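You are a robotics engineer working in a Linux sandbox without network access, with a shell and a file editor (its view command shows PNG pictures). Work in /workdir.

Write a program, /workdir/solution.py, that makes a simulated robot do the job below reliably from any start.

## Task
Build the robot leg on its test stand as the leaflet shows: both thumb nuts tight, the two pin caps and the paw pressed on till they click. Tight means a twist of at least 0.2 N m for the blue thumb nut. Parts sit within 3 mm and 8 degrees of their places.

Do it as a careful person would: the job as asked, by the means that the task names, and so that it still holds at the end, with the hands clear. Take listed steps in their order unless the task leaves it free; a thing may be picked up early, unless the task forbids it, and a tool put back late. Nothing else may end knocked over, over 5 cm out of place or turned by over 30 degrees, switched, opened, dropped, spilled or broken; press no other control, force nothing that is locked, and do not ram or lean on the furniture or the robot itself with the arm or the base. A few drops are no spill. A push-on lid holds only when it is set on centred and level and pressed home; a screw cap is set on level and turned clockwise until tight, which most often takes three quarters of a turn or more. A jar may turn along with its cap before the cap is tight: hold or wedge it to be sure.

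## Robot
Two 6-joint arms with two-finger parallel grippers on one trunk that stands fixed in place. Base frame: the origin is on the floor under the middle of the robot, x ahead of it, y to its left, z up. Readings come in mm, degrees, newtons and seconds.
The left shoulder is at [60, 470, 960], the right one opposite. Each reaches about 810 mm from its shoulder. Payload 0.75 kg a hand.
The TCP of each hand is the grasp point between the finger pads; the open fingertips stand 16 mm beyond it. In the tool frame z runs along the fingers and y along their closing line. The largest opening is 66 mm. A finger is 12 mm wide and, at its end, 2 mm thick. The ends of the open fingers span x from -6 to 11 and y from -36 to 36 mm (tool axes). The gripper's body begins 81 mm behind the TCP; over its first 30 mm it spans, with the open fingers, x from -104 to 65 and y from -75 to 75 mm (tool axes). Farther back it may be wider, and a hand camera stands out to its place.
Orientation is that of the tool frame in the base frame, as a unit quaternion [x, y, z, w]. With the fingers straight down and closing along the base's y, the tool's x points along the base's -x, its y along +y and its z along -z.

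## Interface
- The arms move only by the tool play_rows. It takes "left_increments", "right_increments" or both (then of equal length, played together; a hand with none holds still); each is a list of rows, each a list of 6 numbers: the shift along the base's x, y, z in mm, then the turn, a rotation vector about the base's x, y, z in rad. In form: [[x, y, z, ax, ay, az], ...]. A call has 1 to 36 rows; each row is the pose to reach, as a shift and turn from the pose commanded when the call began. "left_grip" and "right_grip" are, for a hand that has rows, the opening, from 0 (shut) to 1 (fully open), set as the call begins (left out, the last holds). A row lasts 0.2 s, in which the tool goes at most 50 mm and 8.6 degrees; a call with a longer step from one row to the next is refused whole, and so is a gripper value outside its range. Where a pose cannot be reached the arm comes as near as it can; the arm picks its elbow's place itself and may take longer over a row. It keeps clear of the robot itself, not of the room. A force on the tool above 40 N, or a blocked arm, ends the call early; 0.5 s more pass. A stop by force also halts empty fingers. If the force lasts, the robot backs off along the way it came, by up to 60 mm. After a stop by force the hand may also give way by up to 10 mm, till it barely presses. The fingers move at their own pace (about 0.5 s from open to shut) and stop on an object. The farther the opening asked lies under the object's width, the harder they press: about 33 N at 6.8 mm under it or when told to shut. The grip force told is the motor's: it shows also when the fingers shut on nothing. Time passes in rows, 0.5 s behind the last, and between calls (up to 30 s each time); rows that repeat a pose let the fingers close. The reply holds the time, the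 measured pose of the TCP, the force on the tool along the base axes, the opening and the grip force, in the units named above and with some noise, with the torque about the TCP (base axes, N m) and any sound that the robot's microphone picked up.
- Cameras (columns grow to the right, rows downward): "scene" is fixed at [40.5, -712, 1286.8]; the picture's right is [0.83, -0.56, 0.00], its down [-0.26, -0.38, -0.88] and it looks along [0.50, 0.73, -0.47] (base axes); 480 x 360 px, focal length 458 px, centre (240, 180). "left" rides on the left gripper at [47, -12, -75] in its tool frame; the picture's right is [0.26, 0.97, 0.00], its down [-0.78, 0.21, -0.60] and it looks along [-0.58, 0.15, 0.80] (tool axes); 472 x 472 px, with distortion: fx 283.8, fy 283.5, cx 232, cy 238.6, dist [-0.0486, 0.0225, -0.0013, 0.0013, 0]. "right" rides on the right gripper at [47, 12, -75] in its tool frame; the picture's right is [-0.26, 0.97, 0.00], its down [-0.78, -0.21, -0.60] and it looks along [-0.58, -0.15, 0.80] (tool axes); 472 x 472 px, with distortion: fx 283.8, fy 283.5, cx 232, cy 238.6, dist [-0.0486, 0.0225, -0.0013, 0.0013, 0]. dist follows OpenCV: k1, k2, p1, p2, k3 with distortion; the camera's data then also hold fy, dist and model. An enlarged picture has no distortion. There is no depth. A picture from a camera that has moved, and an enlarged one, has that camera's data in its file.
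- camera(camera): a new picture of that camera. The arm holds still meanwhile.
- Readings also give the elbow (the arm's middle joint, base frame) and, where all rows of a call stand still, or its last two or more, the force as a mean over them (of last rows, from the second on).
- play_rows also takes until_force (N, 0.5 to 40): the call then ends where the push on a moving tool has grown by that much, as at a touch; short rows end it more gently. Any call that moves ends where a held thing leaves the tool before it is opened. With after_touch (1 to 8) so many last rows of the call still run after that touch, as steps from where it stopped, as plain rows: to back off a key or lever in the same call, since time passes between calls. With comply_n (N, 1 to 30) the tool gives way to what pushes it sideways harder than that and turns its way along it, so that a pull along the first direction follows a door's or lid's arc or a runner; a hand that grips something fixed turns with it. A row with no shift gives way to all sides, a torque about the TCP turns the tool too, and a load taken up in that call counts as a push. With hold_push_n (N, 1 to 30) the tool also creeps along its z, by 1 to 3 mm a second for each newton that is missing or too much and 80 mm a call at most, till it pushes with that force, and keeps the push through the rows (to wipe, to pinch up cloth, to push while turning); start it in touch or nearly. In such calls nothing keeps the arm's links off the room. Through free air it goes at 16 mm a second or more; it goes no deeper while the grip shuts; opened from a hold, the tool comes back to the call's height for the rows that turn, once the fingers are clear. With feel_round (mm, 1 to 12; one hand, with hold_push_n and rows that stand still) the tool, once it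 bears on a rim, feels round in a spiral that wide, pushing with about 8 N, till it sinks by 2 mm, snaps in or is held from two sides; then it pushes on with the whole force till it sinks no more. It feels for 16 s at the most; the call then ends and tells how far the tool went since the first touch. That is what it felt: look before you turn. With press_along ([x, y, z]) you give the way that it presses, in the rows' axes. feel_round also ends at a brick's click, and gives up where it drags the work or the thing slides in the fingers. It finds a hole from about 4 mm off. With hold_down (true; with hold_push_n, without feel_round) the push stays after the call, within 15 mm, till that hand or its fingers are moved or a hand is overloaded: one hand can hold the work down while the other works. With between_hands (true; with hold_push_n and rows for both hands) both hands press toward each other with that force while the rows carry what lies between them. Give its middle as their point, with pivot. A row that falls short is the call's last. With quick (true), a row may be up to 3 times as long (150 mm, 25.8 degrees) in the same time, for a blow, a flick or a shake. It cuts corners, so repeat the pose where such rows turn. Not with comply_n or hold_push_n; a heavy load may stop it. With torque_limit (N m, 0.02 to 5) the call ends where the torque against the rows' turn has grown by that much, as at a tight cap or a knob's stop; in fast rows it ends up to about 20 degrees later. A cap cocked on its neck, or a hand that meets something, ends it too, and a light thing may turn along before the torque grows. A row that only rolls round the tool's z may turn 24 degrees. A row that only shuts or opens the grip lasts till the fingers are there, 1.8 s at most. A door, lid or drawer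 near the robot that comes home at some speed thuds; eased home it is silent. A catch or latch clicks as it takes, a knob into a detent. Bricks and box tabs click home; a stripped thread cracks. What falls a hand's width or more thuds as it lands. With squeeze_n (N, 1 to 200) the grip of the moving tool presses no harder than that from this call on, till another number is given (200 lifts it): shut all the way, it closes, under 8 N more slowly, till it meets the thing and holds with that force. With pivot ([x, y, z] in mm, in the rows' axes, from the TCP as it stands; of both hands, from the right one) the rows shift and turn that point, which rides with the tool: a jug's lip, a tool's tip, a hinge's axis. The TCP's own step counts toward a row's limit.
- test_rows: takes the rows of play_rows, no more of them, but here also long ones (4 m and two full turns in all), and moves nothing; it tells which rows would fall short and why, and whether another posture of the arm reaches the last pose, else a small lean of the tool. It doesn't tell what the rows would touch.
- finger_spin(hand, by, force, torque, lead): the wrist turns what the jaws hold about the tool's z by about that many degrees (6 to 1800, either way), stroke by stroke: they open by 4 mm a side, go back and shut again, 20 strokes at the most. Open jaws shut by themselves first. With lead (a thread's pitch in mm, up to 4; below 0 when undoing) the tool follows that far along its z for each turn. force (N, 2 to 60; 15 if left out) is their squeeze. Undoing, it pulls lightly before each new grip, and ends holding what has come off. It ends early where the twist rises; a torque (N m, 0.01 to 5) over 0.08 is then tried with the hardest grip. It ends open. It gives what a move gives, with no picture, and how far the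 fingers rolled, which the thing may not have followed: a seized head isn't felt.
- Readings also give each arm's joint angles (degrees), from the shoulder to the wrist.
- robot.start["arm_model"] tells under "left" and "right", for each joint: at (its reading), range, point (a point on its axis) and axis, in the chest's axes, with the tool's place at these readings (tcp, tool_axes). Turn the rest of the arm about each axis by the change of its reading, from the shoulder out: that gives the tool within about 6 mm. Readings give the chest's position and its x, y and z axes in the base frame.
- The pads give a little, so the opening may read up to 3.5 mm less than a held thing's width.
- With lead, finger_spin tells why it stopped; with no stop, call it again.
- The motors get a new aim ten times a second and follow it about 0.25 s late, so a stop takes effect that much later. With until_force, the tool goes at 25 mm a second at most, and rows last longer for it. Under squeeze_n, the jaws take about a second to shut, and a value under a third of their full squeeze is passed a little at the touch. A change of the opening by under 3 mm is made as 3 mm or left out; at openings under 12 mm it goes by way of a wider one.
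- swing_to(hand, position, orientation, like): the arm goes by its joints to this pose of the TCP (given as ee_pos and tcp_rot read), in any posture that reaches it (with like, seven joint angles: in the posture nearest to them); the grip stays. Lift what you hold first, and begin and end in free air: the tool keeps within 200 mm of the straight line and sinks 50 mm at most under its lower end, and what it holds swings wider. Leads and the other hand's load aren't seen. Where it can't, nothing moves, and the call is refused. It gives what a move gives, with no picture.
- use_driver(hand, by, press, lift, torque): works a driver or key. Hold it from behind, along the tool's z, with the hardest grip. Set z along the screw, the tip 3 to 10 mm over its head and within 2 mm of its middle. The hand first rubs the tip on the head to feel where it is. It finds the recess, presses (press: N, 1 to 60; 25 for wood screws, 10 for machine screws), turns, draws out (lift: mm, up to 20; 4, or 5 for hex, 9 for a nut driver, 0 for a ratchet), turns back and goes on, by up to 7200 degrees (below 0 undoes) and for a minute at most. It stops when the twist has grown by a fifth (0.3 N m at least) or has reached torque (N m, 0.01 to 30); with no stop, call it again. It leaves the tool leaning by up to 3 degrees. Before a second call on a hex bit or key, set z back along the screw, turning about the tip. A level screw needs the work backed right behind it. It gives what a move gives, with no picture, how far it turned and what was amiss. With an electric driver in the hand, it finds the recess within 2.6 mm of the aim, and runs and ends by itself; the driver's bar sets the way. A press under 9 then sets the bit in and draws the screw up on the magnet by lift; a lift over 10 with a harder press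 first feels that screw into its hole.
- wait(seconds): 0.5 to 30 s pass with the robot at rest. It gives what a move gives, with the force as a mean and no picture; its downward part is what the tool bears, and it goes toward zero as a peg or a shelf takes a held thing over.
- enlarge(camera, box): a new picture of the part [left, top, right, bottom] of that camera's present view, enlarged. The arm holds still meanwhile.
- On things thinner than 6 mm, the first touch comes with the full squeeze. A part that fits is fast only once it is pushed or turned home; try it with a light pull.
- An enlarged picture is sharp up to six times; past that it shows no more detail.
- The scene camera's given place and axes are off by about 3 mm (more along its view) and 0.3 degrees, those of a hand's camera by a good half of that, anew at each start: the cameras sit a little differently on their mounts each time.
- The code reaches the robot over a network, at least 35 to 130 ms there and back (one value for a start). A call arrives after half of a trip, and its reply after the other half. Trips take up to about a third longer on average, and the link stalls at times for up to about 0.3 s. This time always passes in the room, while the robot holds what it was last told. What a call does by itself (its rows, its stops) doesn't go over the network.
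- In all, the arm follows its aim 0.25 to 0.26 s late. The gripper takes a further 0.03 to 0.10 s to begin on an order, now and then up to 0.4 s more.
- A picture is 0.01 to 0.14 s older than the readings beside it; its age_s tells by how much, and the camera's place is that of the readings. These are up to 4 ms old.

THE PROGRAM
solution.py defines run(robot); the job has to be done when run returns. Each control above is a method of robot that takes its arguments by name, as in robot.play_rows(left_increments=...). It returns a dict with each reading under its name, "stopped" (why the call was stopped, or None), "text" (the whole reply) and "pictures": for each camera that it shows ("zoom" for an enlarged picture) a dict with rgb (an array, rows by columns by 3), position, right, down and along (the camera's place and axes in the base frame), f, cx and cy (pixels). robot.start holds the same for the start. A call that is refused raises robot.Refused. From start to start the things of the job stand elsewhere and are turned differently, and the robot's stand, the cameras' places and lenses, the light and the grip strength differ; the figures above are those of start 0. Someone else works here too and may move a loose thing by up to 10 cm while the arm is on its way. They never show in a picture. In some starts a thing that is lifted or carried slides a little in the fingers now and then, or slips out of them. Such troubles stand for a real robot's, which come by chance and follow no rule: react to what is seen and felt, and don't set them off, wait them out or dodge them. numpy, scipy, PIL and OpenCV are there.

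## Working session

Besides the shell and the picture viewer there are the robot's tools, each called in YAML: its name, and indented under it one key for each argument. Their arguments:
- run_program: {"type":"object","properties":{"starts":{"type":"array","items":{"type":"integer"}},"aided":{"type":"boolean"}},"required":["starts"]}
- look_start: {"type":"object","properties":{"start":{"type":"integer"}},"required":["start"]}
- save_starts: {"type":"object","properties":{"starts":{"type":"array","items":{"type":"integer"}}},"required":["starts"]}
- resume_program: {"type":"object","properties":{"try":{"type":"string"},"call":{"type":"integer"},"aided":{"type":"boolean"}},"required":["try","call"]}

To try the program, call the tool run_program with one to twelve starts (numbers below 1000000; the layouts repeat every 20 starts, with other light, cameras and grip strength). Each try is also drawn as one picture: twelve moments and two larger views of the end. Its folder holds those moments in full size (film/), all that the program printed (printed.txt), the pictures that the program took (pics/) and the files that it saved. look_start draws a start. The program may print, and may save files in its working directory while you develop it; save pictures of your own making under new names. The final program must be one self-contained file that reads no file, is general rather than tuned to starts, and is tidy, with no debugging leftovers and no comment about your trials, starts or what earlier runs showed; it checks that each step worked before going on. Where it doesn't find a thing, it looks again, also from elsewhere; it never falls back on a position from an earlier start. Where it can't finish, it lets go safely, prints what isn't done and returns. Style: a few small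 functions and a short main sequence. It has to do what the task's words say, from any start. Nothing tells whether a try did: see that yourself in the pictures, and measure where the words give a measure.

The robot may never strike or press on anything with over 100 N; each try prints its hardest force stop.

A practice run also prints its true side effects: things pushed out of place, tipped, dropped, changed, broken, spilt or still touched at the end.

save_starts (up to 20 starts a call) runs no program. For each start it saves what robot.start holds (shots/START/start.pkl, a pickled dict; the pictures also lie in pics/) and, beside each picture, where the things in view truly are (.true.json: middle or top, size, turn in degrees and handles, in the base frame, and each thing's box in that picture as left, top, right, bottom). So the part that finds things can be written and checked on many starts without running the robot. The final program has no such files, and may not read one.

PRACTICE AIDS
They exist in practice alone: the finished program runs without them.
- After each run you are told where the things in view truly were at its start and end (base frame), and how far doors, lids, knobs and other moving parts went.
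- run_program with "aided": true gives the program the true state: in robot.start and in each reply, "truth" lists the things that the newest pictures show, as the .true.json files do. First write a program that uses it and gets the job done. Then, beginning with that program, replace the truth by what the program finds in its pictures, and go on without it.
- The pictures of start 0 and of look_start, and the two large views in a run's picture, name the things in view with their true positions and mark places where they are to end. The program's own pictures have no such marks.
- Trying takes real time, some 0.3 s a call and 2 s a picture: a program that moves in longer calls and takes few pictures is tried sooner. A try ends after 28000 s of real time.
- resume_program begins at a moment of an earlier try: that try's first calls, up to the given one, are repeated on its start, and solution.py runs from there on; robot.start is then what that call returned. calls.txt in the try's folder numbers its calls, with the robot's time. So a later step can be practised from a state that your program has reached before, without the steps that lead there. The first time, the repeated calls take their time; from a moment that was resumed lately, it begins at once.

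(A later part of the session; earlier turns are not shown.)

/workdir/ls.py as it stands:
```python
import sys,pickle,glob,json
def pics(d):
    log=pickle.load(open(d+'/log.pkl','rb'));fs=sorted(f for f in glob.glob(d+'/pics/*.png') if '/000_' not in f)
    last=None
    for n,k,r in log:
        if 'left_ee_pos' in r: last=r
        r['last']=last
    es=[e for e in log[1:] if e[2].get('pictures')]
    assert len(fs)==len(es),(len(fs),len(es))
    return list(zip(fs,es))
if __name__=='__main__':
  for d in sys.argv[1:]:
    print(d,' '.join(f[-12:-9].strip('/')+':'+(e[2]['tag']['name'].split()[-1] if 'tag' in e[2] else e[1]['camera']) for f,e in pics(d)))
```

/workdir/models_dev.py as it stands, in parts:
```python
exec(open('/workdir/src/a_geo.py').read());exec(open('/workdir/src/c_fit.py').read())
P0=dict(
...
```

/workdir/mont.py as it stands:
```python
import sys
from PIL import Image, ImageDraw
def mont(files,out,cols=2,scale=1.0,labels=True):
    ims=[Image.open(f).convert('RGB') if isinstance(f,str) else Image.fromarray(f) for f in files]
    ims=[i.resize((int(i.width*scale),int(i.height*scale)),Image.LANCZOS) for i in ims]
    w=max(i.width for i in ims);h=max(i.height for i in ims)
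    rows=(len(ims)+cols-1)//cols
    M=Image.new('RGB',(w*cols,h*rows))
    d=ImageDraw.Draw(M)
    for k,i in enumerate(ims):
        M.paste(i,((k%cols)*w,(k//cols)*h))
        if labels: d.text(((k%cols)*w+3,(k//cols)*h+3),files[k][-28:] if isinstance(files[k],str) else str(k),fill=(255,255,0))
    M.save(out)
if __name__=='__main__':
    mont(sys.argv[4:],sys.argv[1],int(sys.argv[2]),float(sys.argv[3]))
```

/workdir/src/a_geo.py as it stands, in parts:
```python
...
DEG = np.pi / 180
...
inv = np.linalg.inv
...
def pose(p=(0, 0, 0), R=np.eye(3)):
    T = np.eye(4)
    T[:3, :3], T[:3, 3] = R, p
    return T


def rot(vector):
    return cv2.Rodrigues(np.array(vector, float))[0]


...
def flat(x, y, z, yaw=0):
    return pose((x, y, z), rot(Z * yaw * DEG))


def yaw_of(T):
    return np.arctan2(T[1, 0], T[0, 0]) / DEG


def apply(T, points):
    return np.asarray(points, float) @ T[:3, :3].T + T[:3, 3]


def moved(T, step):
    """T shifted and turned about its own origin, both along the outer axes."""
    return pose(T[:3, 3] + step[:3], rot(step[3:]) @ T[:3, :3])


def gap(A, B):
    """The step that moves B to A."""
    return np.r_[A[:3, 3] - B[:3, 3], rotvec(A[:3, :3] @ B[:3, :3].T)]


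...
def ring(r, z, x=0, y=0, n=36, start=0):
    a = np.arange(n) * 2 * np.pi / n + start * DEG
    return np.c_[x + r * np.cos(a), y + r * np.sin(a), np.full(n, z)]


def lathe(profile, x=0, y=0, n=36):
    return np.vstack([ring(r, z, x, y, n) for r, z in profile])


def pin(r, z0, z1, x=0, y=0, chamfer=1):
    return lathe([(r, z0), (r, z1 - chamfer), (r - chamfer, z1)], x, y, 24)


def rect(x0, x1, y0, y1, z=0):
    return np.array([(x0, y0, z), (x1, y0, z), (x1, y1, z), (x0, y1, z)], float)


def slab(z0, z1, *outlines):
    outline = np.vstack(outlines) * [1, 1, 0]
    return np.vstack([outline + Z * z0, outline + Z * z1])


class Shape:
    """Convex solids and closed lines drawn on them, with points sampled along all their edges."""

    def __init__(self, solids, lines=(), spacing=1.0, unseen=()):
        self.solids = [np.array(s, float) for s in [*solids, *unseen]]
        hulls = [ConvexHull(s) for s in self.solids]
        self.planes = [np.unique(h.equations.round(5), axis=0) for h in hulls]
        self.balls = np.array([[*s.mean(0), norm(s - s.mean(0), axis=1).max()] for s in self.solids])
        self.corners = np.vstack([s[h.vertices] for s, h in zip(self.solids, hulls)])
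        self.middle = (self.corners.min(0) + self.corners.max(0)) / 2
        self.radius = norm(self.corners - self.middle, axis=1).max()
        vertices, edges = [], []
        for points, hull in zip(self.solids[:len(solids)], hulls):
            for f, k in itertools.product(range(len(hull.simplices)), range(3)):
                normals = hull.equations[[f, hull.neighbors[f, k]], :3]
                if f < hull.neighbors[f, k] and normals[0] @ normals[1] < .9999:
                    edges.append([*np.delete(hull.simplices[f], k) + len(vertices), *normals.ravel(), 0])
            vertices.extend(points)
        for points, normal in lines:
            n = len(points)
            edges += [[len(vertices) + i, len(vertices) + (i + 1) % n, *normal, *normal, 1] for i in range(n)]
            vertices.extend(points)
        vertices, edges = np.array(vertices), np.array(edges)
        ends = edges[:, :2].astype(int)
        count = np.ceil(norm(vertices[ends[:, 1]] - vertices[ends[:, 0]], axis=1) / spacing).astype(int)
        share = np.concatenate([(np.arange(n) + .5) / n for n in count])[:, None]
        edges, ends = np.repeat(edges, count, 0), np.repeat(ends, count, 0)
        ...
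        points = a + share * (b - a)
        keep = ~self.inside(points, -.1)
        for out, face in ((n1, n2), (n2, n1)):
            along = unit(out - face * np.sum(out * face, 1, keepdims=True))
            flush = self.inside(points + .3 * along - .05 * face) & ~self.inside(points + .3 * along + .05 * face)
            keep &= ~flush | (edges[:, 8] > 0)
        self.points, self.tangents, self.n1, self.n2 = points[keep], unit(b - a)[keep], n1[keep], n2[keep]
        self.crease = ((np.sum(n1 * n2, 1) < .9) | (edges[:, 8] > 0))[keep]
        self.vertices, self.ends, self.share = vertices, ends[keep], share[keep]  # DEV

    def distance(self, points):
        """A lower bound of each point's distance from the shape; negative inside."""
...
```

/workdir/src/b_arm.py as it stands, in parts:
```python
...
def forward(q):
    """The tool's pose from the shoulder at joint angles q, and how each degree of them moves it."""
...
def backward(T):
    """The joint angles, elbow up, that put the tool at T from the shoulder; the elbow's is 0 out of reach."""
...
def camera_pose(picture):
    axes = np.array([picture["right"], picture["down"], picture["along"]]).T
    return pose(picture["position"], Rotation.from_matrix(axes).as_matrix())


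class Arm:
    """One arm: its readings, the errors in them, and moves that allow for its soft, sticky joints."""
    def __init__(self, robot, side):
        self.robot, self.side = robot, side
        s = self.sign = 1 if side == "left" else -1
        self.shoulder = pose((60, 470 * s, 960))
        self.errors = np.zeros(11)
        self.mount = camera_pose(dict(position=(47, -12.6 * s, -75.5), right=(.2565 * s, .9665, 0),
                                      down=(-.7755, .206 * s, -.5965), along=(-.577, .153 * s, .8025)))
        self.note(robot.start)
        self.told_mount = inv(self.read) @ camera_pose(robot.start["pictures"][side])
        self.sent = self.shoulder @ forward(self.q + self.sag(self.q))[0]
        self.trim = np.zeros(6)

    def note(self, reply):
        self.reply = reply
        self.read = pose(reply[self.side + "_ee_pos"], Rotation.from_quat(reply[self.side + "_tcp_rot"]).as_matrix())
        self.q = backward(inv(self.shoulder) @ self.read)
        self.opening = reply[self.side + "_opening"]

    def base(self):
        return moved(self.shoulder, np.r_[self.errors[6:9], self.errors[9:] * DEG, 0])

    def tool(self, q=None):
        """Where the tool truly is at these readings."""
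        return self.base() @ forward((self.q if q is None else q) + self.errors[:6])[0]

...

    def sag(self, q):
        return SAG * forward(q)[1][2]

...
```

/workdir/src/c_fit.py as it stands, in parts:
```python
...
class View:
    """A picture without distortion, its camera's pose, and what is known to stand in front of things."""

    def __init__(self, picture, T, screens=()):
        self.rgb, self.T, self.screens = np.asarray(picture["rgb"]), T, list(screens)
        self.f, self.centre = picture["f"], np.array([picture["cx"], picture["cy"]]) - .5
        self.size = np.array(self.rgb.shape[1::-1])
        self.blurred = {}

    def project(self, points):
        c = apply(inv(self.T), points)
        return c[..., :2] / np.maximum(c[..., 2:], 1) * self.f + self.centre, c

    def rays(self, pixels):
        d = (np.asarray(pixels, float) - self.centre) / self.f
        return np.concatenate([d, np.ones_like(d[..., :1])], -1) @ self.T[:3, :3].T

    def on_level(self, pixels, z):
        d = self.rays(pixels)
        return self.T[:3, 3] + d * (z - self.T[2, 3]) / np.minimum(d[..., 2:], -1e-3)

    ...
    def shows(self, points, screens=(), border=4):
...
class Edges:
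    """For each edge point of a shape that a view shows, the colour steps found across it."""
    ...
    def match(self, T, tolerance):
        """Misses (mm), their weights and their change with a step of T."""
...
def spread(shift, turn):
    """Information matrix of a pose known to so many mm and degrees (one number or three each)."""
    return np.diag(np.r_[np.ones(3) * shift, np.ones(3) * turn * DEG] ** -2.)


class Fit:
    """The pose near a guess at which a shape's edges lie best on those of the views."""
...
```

View /workdir/v/a.png

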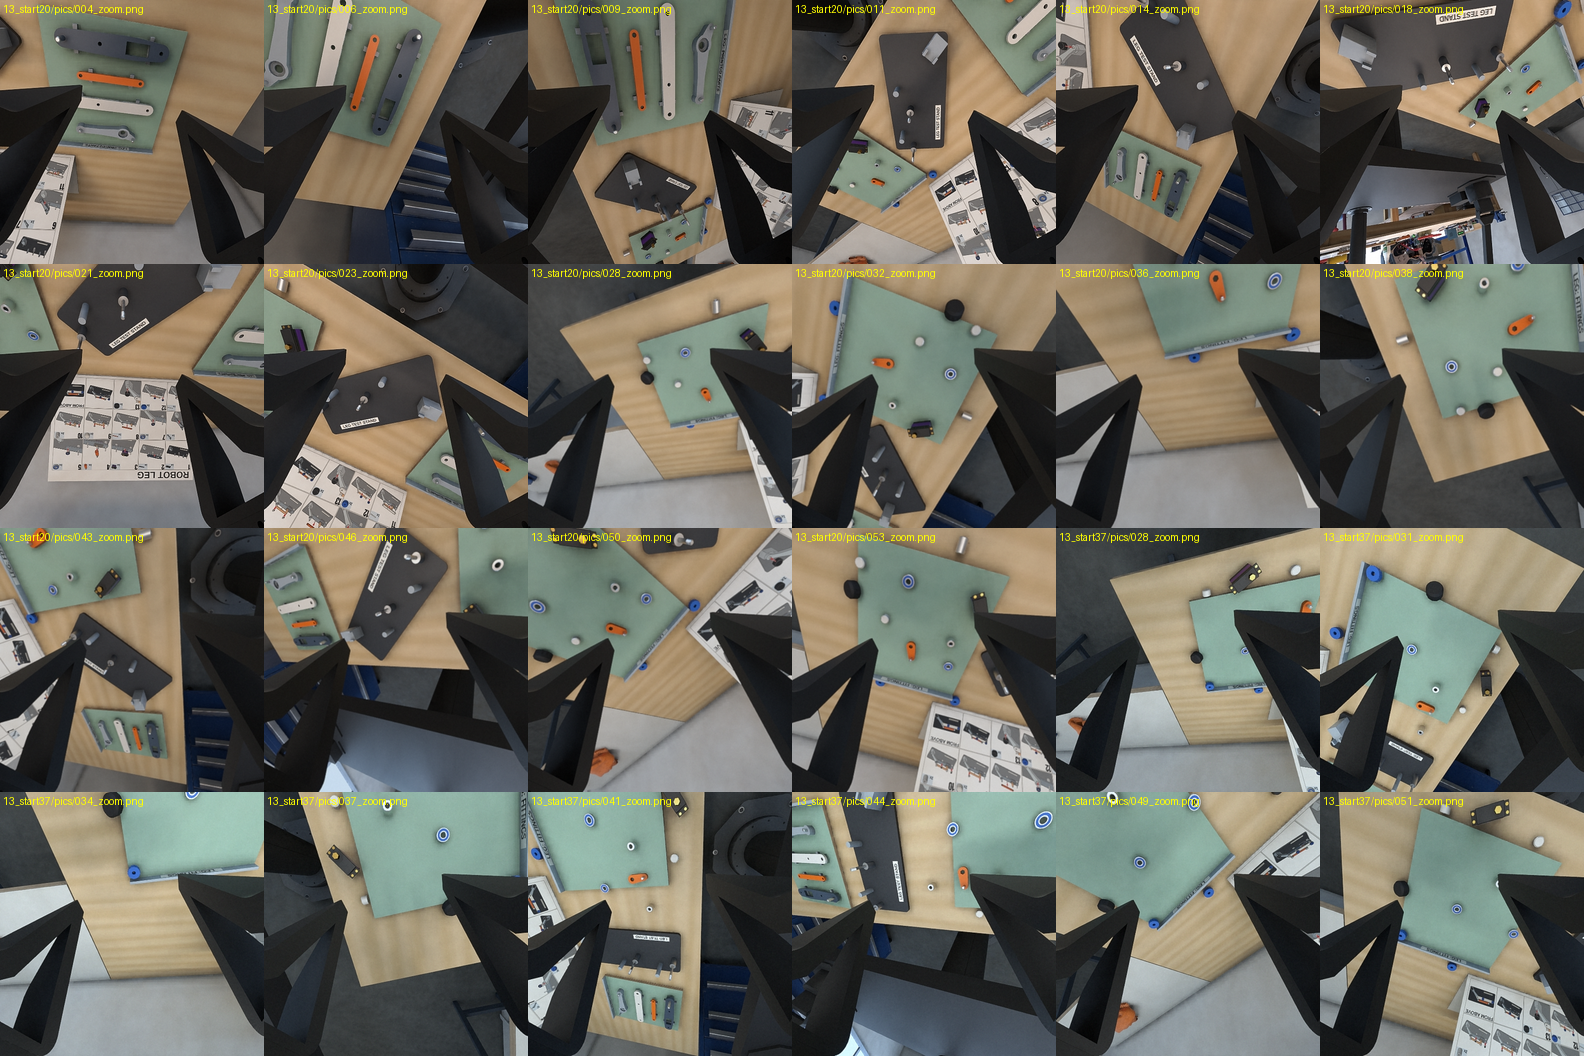

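```bash
cd /workdir; cp src/a_geo.py old_geo.py; cp src/c_fit.py old_fit.py; sed -i "s#src/a_geo.py#old_geo.py#; s#src/c_fit.py#old_fit.py#" models_dev.py
python3 - <<'E'
s=open('src/a_geo.py').read()
s=s.replace('''    """Convex solids and closed lines drawn on them, with points sampled along all their edges."""

    def __init__(self, solids, lines=(), spacing=1.0, unseen=()):
        self.solids = [np.array(s, float) for s in [*solids, *unseen]]
''','''    """Coloured convex solids and flat marks on them, with points sampled along all their edges."""

    def __init__(self, solids, marks=(), spacing=1.):
        self.solids, self.colours, self.marks = [s for _, s in solids], [c for c, _ in solids], marks
''').replace("zip(self.solids[:len(solids)], hulls)","zip(self.solids, hulls)").replace("for points, normal in lines:","for _, points, normal in marks:")
s=s.replace("        self.vertices, self.ends, self.share = vertices, ends[keep], share[keep]  # DEV\n","""        self.vertices, self.ends, self.share = vertices, ends[keep], share[keep]  # DEV
        self.probes = self.points[np.unique((self.points / 2 / spacing).round(), axis=0, return_index=True)[1]]
""")
open('src/a_geo.py','w').write(s)
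E
cat > src/d_parts.py <<'E'


# ---------------------------------------------------------------- the things, each in its own frame

TABLE = 740
MID, SHAFT, KNEE = 107, 52, 167         # along the thigh from the hip stud
LEVER = -11.83, 25.38                   # the crank's pin from the shaft, and the shin's from the knee
BEAM = flat(0, 0, 0, -40)               # the shin's beam from the knee
FOOT = apply(BEAM, (100, 0, 0))[:2]


def disc(colour, r, z, x=0, y=0, facing=1):
    return colour, ring(r, z, x, y, 24), Z * facing


def block(colour, x0, x1, y0, y1, z0, z1, T=np.eye(4)):
    return colour, apply(T, slab(z0, z1, rect(x0, x1, y0, y1)))


def barrel(colour, r, height, low, high):
    return colour, lathe([(r - low, 0), (r, low + .01), (r, height - high), (r - high, height)])


FORK = flat(KNEE, 0, 0) @ BEAM
STAND = Shape([("black", slab(0, 8.5, *[ring(10, 0, x, y) for x in (-8, 252) for y in (-75, 41)])),
               *[(None, slab(8.5, 36.5, ring(8, 0, x))) for x in (0, MID)],
               *[(None, pin(2.95, 36.5, 83, x)) for x in (0, MID)],
               *[("grey", slab(8.5, z, ring(6, 0, x + LEVER[0], LEVER[1]))) for x, z in ((SHAFT, 53.7), (KNEE, 46.5))],
               block("grey", 67.2, 108.6, -13.3, 13.3, 8.5, 46.5, FORK),
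               *[block("grey", 67.2, 79, 9 * s, 13.3 * s, 46.5, 53.5, FORK) for s in (1, -1)]],
              [("white", rect(12, 112, -73.7, -60.5, 8.5), Z)], 2)
BOARD = Shape([block("green", -125, 125, -140, 140, 0, 11), block("grey", -125, 125, 134, 140, 11, 26.7)], spacing=3)
FRAME = Shape([("slate", slab(0, 8, ring(14, 0), ring(14, 0, KNEE), rect(41, 72.6, -17.5, 17.5))),
               (None, pin(3.9, 8, 33.5, KNEE))],
              [disc("black", 3.15, 8), disc("black", 3.15, 8, MID), (None, rect(21.7, 62.3, -10.3, 10.3, 8), Z)], 1.5)
ROD = Shape([("orange", slab(0, 6, ring(7, 0), ring(7, 0, KNEE - SHAFT)))],
            [disc(None, 3.18, 6, x) for x in (0, KNEE - SHAFT)], 1.5)
COVER = Shape([("white", slab(0, 6, ring(12.5, 0), ring(12.5, 0, KNEE)))],
              [disc(None, r, 6, x) for r, x in ((3.15, 0), (3.15, MID), (4.1, KNEE))], 1.5)
SHIN = Shape([("grey", slab(0, 15, ring(16, 0))), ("grey", slab(0, 15, ring(12.4, 0), ring(7, 0, *LEVER))),
              ("grey", apply(BEAM, slab(0, 15, rect(0, .1, -13.1, 13.1), rect(54.9, 55, -8.3, 8.3)))),
              block("grey", 54, 100, -8.3, 8.3, 0, 15, BEAM), ("grey", slab(0, 15, ring(11, 0, *FOOT))),
              (None, pin(2.95, 15, 28, *LEVER)), (None, pin(3.95, 15, 25, *FOOT))],
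             [disc(None, 11.2, 15)], 1.5)
SERVO = Shape([block("black", -19.7, 19.7, -9.9, 9.9, 0, 33.7), block("black", -26.5, 26.5, -9.2, 9.2, 26.7, 29.3),
               ("brass", slab(33.7, 43.5, ring(4.62, 0, 10, n=6)))],
              [*[disc("brass", 2.13, 29.3, 24 * s, 5 * t) for s in (1, -1) for t in (1, -1)],
               *[("purple", rect(-19.7, 19.7, 5.7, 27, 9.9 * s)[:, [0, 2, 1]], s * Y) for s in (1, -1)],
               *[("purple", rect(-9.9, 9.9, 5.7, 27, 19.7 * s)[:, [2, 0, 1]], s * X) for s in (1, -1)]])
CRANK = Shape([("orange", slab(0, 7.6, ring(9.5, 0), ring(7, 0, *LEVER))), (None, pin(2.95, 7.6, 20.7, *LEVER))],
              [(None, ring(4.8, 7.6, n=6), Z), (None, ring(4.8, 0, n=6), -Z)])
BEARING = Shape([barrel(None, 11, 7, .6, .6)],
                [disc(colour, r, z, facing=s) for z, s in ((7, 1), (0, -1))
                 for colour, r in (("blue", 9.2), (None, 6.05), (None, 4))])
SPACER = Shape([barrel(None, 7.55, 20, .7, .7)], [disc(None, 3.25, 20), disc(None, 3.25, 0, facing=-1)])
CAP = Shape([barrel("white", 8, 10.5, 0, 1.4)], [disc(None, 3.2, 0, facing=-1)])
NUT = Shape([("blue", lathe([(12.9, 5.5), (12.9, 14), (11.9, 14.9)])), ("brass", slab(0, 5.5, ring(6.7, 0)))],
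            [disc(None, 3.3, 14.9), disc(None, 3.3, 0, facing=-1)])
PAW = Shape([("black", lathe([(15.9, 0), (16, 13.2), (13, 17.6)]))], [disc("black", 4.2, 0, facing=-1)])

FINGER = Shape([("black", np.vstack([rect(-2.2, 7.9, 0, 1.4, 17), rect(-22.2, 20.3, 5, 27.8, -45)])),
                block("black", -22, 29, 4, 32, -85, -45)],
               [(None, np.array([(2.5, 1.8, -5), (-11, 4.9, -44), (11, 4.9, -44)]), -Y)][:0])
MIRROR = np.diag([1., -1, 1, 1])


def fingers(opening):
    """Both fingers' poses in the tool's frame."""
    return [side @ pose(Y * opening / 2) for side in (np.eye(4), MIRROR)]
E
cat > off.py <<'E'
import glob,json,pickle,time,sys
from PIL import Image
from ls import pics
from mont import mont
exec(''.join(open(f).read() for f in sorted(glob.glob('/workdir/src/*.py'))))
np.set_printoptions(precision=2,suppress=True,linewidth=200)
def load(f):
    c=json.load(open(f[:-4]+'.json'));c['rgb']=np.array(Image.open(f).convert('RGB'));return c
SH=dict(stand=STAND,frame=FRAME,rod=ROD,cover=COVER,shin=SHIN,servo=SERVO,crank=CRANK,bearing=BEARING,spacer=SPACER,cap=CAP,nut=NUT,paw=PAW)
def truthpose(t):
    sh=SH[t['name'].split()[-1]];R=rot(Z*t['yaw']*DEG);return pose(np.array(t['centre'])-R@sh.middle,R)
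def draw(view,items,s=2):
    im=cv2.resize(view.rgb,None,fx=s,fy=s,interpolation=cv2.INTER_CUBIC)
    for k,(sh,T) in enumerate(items):
        e=Edges(view,sh,T,.5,[(a,b,-.1) for j,(a,b) in enumerate(items) if j!=k],most=3000)
        if not len(e.index): continue
        m,w,_=e.match(T,.15)
        for u,ww in zip(e.pixels,w): cv2.circle(im,tuple(np.round((u*s+(s-1)/2)*16).astype(int)),12,(0,255,0) if ww>.25 else (255,0,0),-1,cv2.LINE_AA,4)
    return im
def replay(d):
    log=pickle.load(open(d+'/log.pkl','rb'))
    class Rb: start=log[0][2]
    arms={s:Arm(Rb,s) for s in('left','right')};views=[]
    for f,(n,k,r) in pics(d):
        a=arms[k['camera']];a.note(r['last']);v=View(load(f),a);v.file=f;v.box=k['box'];views.append(v)
    return log,arms,views
E
python3 - <<'E'
s=open('/workdir/src/c_fit.py').read()
s=s.replace('''    """A picture without distortion, its camera's pose, and what is known to stand in front of things."""

    def __init__(self, picture, T, screens=()):
        self.rgb, self.T, self.screens = np.asarray(picture["rgb"]), T, list(screens)
''','''    """An enlarged picture from a hand's camera, with the arm's readings at that moment."""

    def __init__(self, picture, arm):
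        self.rgb, self.arm, self.opening = np.asarray(picture["rgb"]), arm, arm.opening
        self.q = backward(inv(arm.shoulder) @ camera_pose(picture) @ inv(arm.told_mount))
''').replace('''        self.blurred = {}

''','''        self.blurred = {}
        self.place()

    def place(self):
        self.tool = self.arm.tool(self.q)
        self.T = self.tool @ self.arm.mount
        self.screens = [(FINGER, self.tool @ T, self.arm.blind) for T in fingers(self.opening)]

''',1)
open('/workdir/src/c_fit.py','w').write(s)
s=open('/workdir/src/b_arm.py').read()
s=s.replace("self.errors = np.zeros(11)","self.errors, self.blind = np.zeros(17), 3.").replace("self.mount = camera_pose(dict(position=(47, -12.6 * s, -75.5), right=(.2565 * s, .9665, 0),\n                                      down","self.seat = camera_pose(dict(position=(47, -12.6 * s, -75.5), right=(.2565 * s, .9665, 0),\n                                     down")
s=s.replace("self.errors[9:] * DEG, 0])","self.errors[9:11] * DEG, 0])")
s=s.replace('''    def tool(self''','''    @property
    def mount(self):
        return moved(self.seat, self.errors[11:] * np.repeat([1, DEG], 3))

    def tool(self''')
s=s.replace('''    def sag(self''','''    def slopes(self, q, point):
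        """How each of the errors moves what the camera sees at this point."""
        def about(steps, origin):
            return np.vstack([steps[:3] + np.cross(steps[3:].T, point - origin).T, steps[3:]])
        tool, units = self.tool(q), np.diag(np.repeat([1, DEG], 3))
        return np.hstack([about(forward(q + self.errors[:6])[1], tool[:3, 3]), about(units[:, :5], self.base()[:3, 3]),
                          about(np.kron(np.eye(2), tool[:3, :3]) @ units, (tool @ self.mount)[:3, 3])])

    def sag(self''')
open('/workdir/src/b_arm.py','w').write(s)
E
cat > src/f_calib.py <<'E'


# ---------------------------------------------------------------- calibration

ERROR_SIZES = np.r_[1, 1, 1.5, 3, 3, 3, 10, 10, 5, .5, .5, 2, 2, 2, .25, .25, .25]


class Thing:
    def __init__(self, name, shape, T=None):
        self.name, self.shape, self.T = name, shape, T


def calibrate(arms, views, landmarks, reach):
    """Fits the arms' errors and the landmarks' places to where each view shows the landmarks."""
    sightings = []
    for view, (k, thing) in itertools.product(views, enumerate(landmarks)):
        if view.shows(apply(thing.T, thing.shape.probes)).mean() > .2:
            others = [(other.shape, other.T, 2) for other in landmarks if other is not thing]
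            fit = Fit(thing.shape, thing.T, [view], spread(reach, reach / 6), reach, others, finest=.5)
            if fit.score > .2:
                known = inv(inv(fit.information + spread(500, 50)) + inv(spread(.3, .07)))
                sightings.append((view, k, inv(view.T) @ fit.T, known))
    size = 34 + 3 * len(landmarks)
    for tolerance in 30, 15, 8, 5, 4, 4:
        H = np.diag(np.r_[ERROR_SIZES, ERROR_SIZES, [100, 100, 1] * len(landmarks)] ** -2.)
        b = -H @ np.r_[arms[0].errors, arms[1].errors, np.zeros(size - 34)]
        misses = []
        for view, k, seen, known in sightings:
            view.place()
            A, first = np.zeros((6, size)), 17 * arms.index(view.arm)
            A[:, first:first + 17] = view.arm.slopes(view.q, landmarks[k].T[:3, 3])
            A[[0, 1, 5], 34 + 3 * k + np.arange(3)] = -1
            miss = gap(landmarks[k].T, view.T @ seen)
            misses.append(np.sqrt(miss @ known @ miss))
            pull = A.T @ known / (1 + (misses[-1] / tolerance) ** 2) ** (1 + (tolerance < 10))
            H, b = H + pull @ A, b + pull @ miss
        step = np.linalg.solve(H, b)
        for arm, change in zip(arms, step[:34].reshape(2, 17)):
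            arm.errors += change
        for thing, (x, y, turn) in zip(landmarks, step[34:].reshape(-1, 3)):
            thing.T = moved(thing.T, np.r_[x, y, 0, 0, 0, turn])
    for view in views:
        view.place()
    calibrate.C, calibrate.s = np.sqrt(np.diag(inv(H))), sightings  # DEV
    return np.array(misses)
E
cat > t_cal.py <<'E'
from off import *
rng=np.random.default_rng(0)
for d in sorted(glob.glob('runs/013*')):
    t0=time.time();log,arms,views=replay(d);tr=log[0][2]['truth'];D={t['name'].split()[-1]:t for t in tr}
    views=[v for v in views if v.box[2]-v.box[0]>400]
    S=truthpose(D['stand']);S[2,3]=740;LB=flat(*D['frame']['centre'][:2],740,D['frame']['yaw'])@pose((0,102,0))
    pts=[]
    for v in views[8:]:
        im=v.rgb.astype(float);m=cv2.erode(((im[...,1]>im[...,0]*1.06)&(im[...,1]>im[...,2]*1.0)&(im[...,1]>70)).astype('u1'),np.ones((5,5)));P=v.on_level(np.argwhere(m)[::7,::-1],751);pts.append(P[(P[:,1]<60)&(P[:,1]>-420)&(P[:,0]<750)&(P[:,0]>200)])
    P=np.vstack(pts);c=(np.percentile(P,1,axis=0)+np.percentile(P,99,axis=0))/2;RB=flat(c[0],c[1],740,-90)
    lm=[Thing(n,s,moved(T,np.r_[rng.normal(0,5,2),0,0,0,rng.normal(0,.03)])) for n,s,T in(('stand',STAND,S),('L',BOARD,LB),('R',BOARD,RB))]
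    A=list(arms.values())
    for reach in (24,16,8,3):
        m=calibrate(A,views,lm,reach);print(d[-7:],reach,len(m),(m<4).sum(),np.median(m).round(1),end=' | ')
    print(round(time.time()-t0,1),'\n  ',gap(lm[0].T,S)[[0,1,5]]*[1,1,57],gap(lm[1].T,LB)[[0,1,5]]*[1,1,57],lm[2].T[:2,3],round(yaw_of(lm[2].T)))
    for a in A: print('   ',a.errors.round(1))
    pickle.dump(([a.errors for a in A],[t.T for t in lm]),open(d+'/cal.pkl','wb'))
print(calibrate.C)
E
python3 t_cal.py
```

```text
start20 24 29 18 2.6 | start20 16 29 25 1.6 | start20 8 29 29 1.4 | start20 3 29 29 1.3 | 2.7 
   [ 2.04 -2.53  0.3 ] [ 2.27 -3.29  0.2 ] [ 505.17 -198.39] -90
    [-0.4  0.4  0.2  0.6  0.2 -2.2  4.  -2.   1.1  0.1 -0.4  0.9 -1.3 -0.2 -0.1 -0.1 -0. ]
    [ 1.1  0.2  0.  -4.2 -1.1  4.1 -4.   2.  -0.1 -0.4 -0.4  0.3 -1.   1.4  0.1  0.1  0. ]
start22 24 19 6 7.2 | start22 16 20 11 3.4 | start22 8 27 18 2.0 | start22 3 27 26 1.1 | 2.6 
   [-3.7   6.22  0.96] [-5.62  7.07  1.09] [ 506.57 -187.89] -89
    [-0.5  0.4 -0.1  4.2  1.4  3.  -1.9 -1.4  0.8  0.4 -0.3 -0.1 -0.7 -0.2  0.1 -0.2  0. ]
    [ 0.2 -0.3  0.2  1.3 -1.  -1.6  1.9  1.4 -1.   0.1  0.1  0.8  1.1 -0.2 -0.  -0.  -0. ]
start23 24 24 12 3.7 | start23 16 30 25 1.2 | start23 8 28 28 1.1 | start23 3 28 28 1.0 | 2.9 
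   [ 7.33  0.88 -0.53] [ 7.68  0.51 -0.12] [ 511.93 -144.88] -92
    [-0.3  0.1 -0.6  1.2 -3.4 -3.5 -6.9  0.9 -0.7  0.   0.3 -0.6 -0.3 -0.3  0.  -0.1 -0. ]
    [-0.8 -0.3  0.3  2.6 -0.1 -0.8  6.9 -0.9 -0.7  0.2  0.   1.5  0.7 -1.2 -0.   0.1 -0. ]
start31 24 24 9 5.9 | start31 16 26 20 1.3 | start31 8 26 26 1.1 | start31 3 26 26 0.9 | 2.7 
   [-4.23  8.45  1.07] [-6.13  6.33  0.72] [ 456.06 -137.58] -89
    [-0.1 -0.6  0.1  2.7  0.9  0.1 -2.1 -0.5 -0.3  0.4  0.5 -1.4  0.7  3.7  0.  -0.1  0. ]
    [-0.3 -0.7 -0.3  3.  -0.4 -1.7  2.1  0.5 -0.3  0.2  0.9 -2.1  0.4 -0.3 -0.1 -0.1 -0. ]
start32 24 26 10 5.7 | start32 16 29 19 2.5 | start32 8 27 24 1.9 | start32 3 26 25 1.4 | 2.9 
   [-4.46  0.26 -0.02] [11.69 -1.14  0.31] [ 460.11 -243.11] -91
    [ -0.   -0.2   0.    1.5  -1.2  -0.6 -10.8  -2.8  -0.2   0.2   0.1   1.6  -0.   -0.2   0.    0.1  -0. ]
    [-1.7 -0.1 -0.5  3.6  3.3 -0.7 10.8  2.8 -0.8  0.3  0.2  0.8  0.7 -2.9  0.  -0.1 -0. ]
start34 24 27 12 6.0 | start34 16 31 19 2.7 | start34 8 31 28 1.2 | start34 3 31 31 1.1 | 3.0 
   [-0.85  6.71  0.64] [-3.59  4.74  0.21] [ 508.7  -239.05] -89
    [ 0.6 -0.2 -0.1 -0.   2.4 -1.6  2.3  1.4 -0.3 -0.1  0.3  0.7 -1.9  2.3  0.1 -0.   0. ]
    [-0.2  0.3 -0.1  2.8 -2.6 -0.4 -2.3 -1.4  1.9  0.  -0.1  1.1  0.7 -0.9  0.1 -0.1 -0. ]
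start37 24 27 14 3.2 | start37 16 27 25 1.1 | start37 8 28 28 1.1 | start37 3 28 28 1.0 | 2.6 
   [ 1.57 -2.42 -0.17] [ 2.93 -2.55  0.16] [ 504.72 -148.24] -90
    [-0.6 -0.   0.5  0.9 -0.8  2.3  2.8 -2.5  0.7  0.1 -0.3  1.8  0.1 -2.3 -0.  -0.   0. ]
    [ 1.1 -0.  -0.3 -4.3  0.6 -0.8 -2.8  2.5 -1.4 -0.3 -0.  -1.4 -0.2 -1.2 -0.2  0.  -0. ]
start39 24 20 10 4.3 | start39 16 27 12 4.4 | start39 8 28 17 2.7 | start39 3 28 22 1.5 | 2.5 
   [2.8  4.55 0.5 ] [10.98  1.77  0.72] [ 460.54 -242.03] -90
    [-1.4 -0.2 -0.1  4.6 -0.4 -5.  -3.4 -3.1 -3.2 -0.  -0.1  2.2  2.2  0.9  0.3  0.  -0.1]
    [ 0.8 -0.2  0.4 -1.7 -1.4 -0.5  3.4  3.1  1.5 -0.4 -0.  -2.   0.8 -0.4 -0.   0.1 -0. ]
[0.55 0.35 0.25 0.07 0.15 0.28 8.32 7.05 1.86 0.18 0.24 0.61 0.72 1.06 0.1  0.09 0.25 0.55 0.31 0.17 0.08 0.13 0.26 8.32 7.05 1.58 0.16 0.2  0.54 0.68 0.88 0.11 0.09 0.25 7.13 8.52 0.01 7.85 8.03
 0.01 7.44 7.99 0.01]
```

```bash
cd /workdir; cat > t_col.py <<'E'
from off import *
names=['green','wood','black','white','grey','slate','blue','orange','purple','brass']
def paint(shape,T,view):
    im=np.zeros(view.rgb.shape[:2],'u1');eye=view.T[:3,3]
    pl=[(c,apply(T,s)) for c,s in zip(shape.colours,shape.solids)];pl.sort(key=lambda a:a[1][:,2].max())
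    pl+=[(c,apply(T,p)) for c,p,n in shape.marks if (T[:3,:3]@n)@(eye-apply(T,p[0]))>0]
    for c,p in pl:
        u,cc=view.project(p)
        if cc[:,2].min()<20: continue
        cv2.fillConvexPoly(im,cv2.convexHull(u.round().astype('i4')),names.index(c)+1 if c else 99)
    return im
ST={}
for d in sorted(glob.glob('runs/013*')):
    if d[-2:] in('32','39'): continue
    log,arms,views=replay(d);E,L=pickle.load(open(d+'/cal.pkl','rb'));tr=log[0][2]['truth']
    for a,e in zip(arms.values(),E): a.errors=e
    G=L[0]@inv(truthpose(tr[0]));G[2,3]=0
    for side in arms:
        px={}
        for v in views:
            if v.arm.side!=side or v.box[2]-v.box[0]<400: continue
            v.place();lab=np.zeros((472,472),'u1');own=lab.copy()
            yy,xx=np.mgrid[:472,:472];P=v.on_level(np.stack([xx,yy],-1),740);lab[(P[...,0]>300)&(P[...,0]<560)&(abs(P[...,1]-80)<450)]=2
            items=[('b',BOARD,L[1]),('b',BOARD,L[2])]+[(t['name'].split()[-1],SH[t['name'].split()[-1]],G@truthpose(t)) for t in tr]
            for k,(n,sh,T) in enumerate(items):
                p=paint(sh,T,v);lab[p>0]=p[p>0];own[p>0]=k+1
            for sh,T,m in v.screens: lab[cv2.dilate(paint(sh,T,v),np.ones((25,25)))>0]=0
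            lab[260:]=0
            for c in range(1,11):
                m=cv2.erode((lab==c).astype('u1'),np.ones((3,3)))>0
                for k in np.unique(own[m]): px.setdefault((names[c-1],items[k-1][0] if k else ''),[]).append(v.rgb[m&(own==k)])
        f=lambda a:np.log(np.vstack(a)+10.)
        g=np.median(f(px['green','b']),0);print(d[-2:],side,np.exp(g).round()-10,end=' ')
        for k,a in px.items():
            x=f(a)-g;x=np.c_[x.mean(1),x[:,0]-x[:,1],x[:,2]-x[:,1]];ST.setdefault(k,[]).append(np.percentile(x,[10,50,90],axis=0))
print()
for k,a in sorted(ST.items()):
    a=np.array(a);print(k,len(a),'med',np.median(a[:,1],0),'sd between',a[:,1].std(0),'p10',np.median(a[:,0],0),'p90',np.median(a[:,2],0))
E
python3 t_col.py
cat > an.py <<'E'
from off import *
fs=[]
for d in sorted(glob.glob('runs/013*')):
    fs+=[f for f,e in pics(d) if e[1]['box'][2]-e[1]['box'][0]<100]
print(len(fs));mont(fs[::1][:77],'v/a.png',11,.3,labels=False)
E
python3 an.py
```

```text
20 left [110. 123. 105.] 20 right [122. 143. 129.] 22 left [123. 148. 135.] 22 right [131. 160. 151.] 23 left [130. 149. 133.] 23 right [133. 152. 134.] 31 left [125. 143. 133.] 31 right [149. 175. 164.] 34 left [107. 126. 115.] 34 right [128. 159. 154.] 37 left [152. 175. 155.] 37 right [138. 171. 159.] 
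('black', 'frame') 8 med [-1.14  0.03  0.2 ] sd between [0.32 0.11 0.11] p10 [-1.75 -0.05  0.04] p90 [-0.83  0.07  0.28]
('black', 'paw') 9 med [-1.12  0.15  0.11] sd between [0.08 0.01 0.03] p10 [-1.4   0.06 -0.1 ] p90 [-0.5   0.28  0.15]
('black', 'servo') 12 med [-0.87  0.17  0.08] sd between [0.25 0.09 0.05] p10 [-1.16  0.1   0.02] p90 [-0.64  0.21  0.1 ]
('black', 'stand') 12 med [-0.69  0.15  0.12] sd between [0.08 0.01 0.01] p10 [-0.82  0.13  0.09] p90 [-0.57  0.17  0.15]
('blue', 'bearing') 12 med [-0.12 -0.12  0.49] sd between [0.11 0.12 0.15] p10 [-0.3  -0.24  0.27] p90 [0.22 0.05 0.6 ]
('blue', 'nut') 12 med [-0.36 -0.33  0.63] sd between [0.09 0.07 0.05] p10 [-0.87 -0.45  0.39] p90 [-0.19 -0.03  0.68]
('brass', 'servo') 10 med [-0.27  0.34 -0.41] sd between [0.39 0.04 0.07] p10 [-1.36  0.19 -0.58] p90 [ 0.09  0.4  -0.19]
('green', 'b') 12 med [-0. -0. -0.] sd between [0. 0. 0.] p10 [-0.18 -0.02 -0.02] p90 [0.1  0.01 0.01]
('grey', 'b') 12 med [-0.14  0.08  0.13] sd between [0.09 0.01 0.01] p10 [-0.45  0.    0.09] p90 [0.16 0.12 0.17]
('grey', 'shin') 12 med [0.05 0.1  0.14] sd between [0.05 0.01 0.01] p10 [-0.44  0.    0.1 ] p90 [0.13 0.11 0.15]
('grey', 'stand') 12 med [-0.12  0.1   0.14] sd between [0.17 0.01 0.02] p10 [-0.5   0.06  0.12] p90 [0.21 0.12 0.2 ]
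('orange', 'crank') 11 med [-0.26  0.74 -0.54] sd between [0.16 0.04 0.08] p10 [-0.61  0.58 -0.65] p90 [-0.15  0.79 -0.32]
('orange', 'rod') 12 med [-0.33  0.79 -0.61] sd between [0.1  0.03 0.14] p10 [-0.46  0.56 -0.75] p90 [-0.2   0.84 -0.26]
('purple', 'servo') 12 med [-0.78  0.44  0.41] sd between [0.06 0.15 0.26] p10 [-1.15  0.12 -0.02] p90 [-0.57  0.63  0.8 ]
('slate', 'frame') 12 med [-0.54  0.03  0.23] sd between [0.12 0.03 0.02] p10 [-0.75  0.    0.16] p90 [-0.45  0.07  0.26]
('white', 'cap') 12 med [0.27 0.16 0.07] sd between [0.14 0.02 0.01] p10 [-0.33  0.07  0.  ] p90 [0.4  0.18 0.08]
('white', 'cover') 12 med [0.33 0.17 0.07] sd between [0.05 0.01 0.01] p10 [0.14 0.14 0.06] p90 [0.38 0.18 0.08]
('white', 'stand') 12 med [0.32 0.17 0.07] sd between [0.11 0.01 0.01] p10 [-0.09  0.15  0.06] p90 [0.49 0.18 0.08]
('wood', '') 12 med [ 0.08  0.28 -0.12] sd between [0.06 0.01 0.01] p10 [-0.07  0.27 -0.15] p90 [ 0.18  0.3  -0.1 ]
70
```

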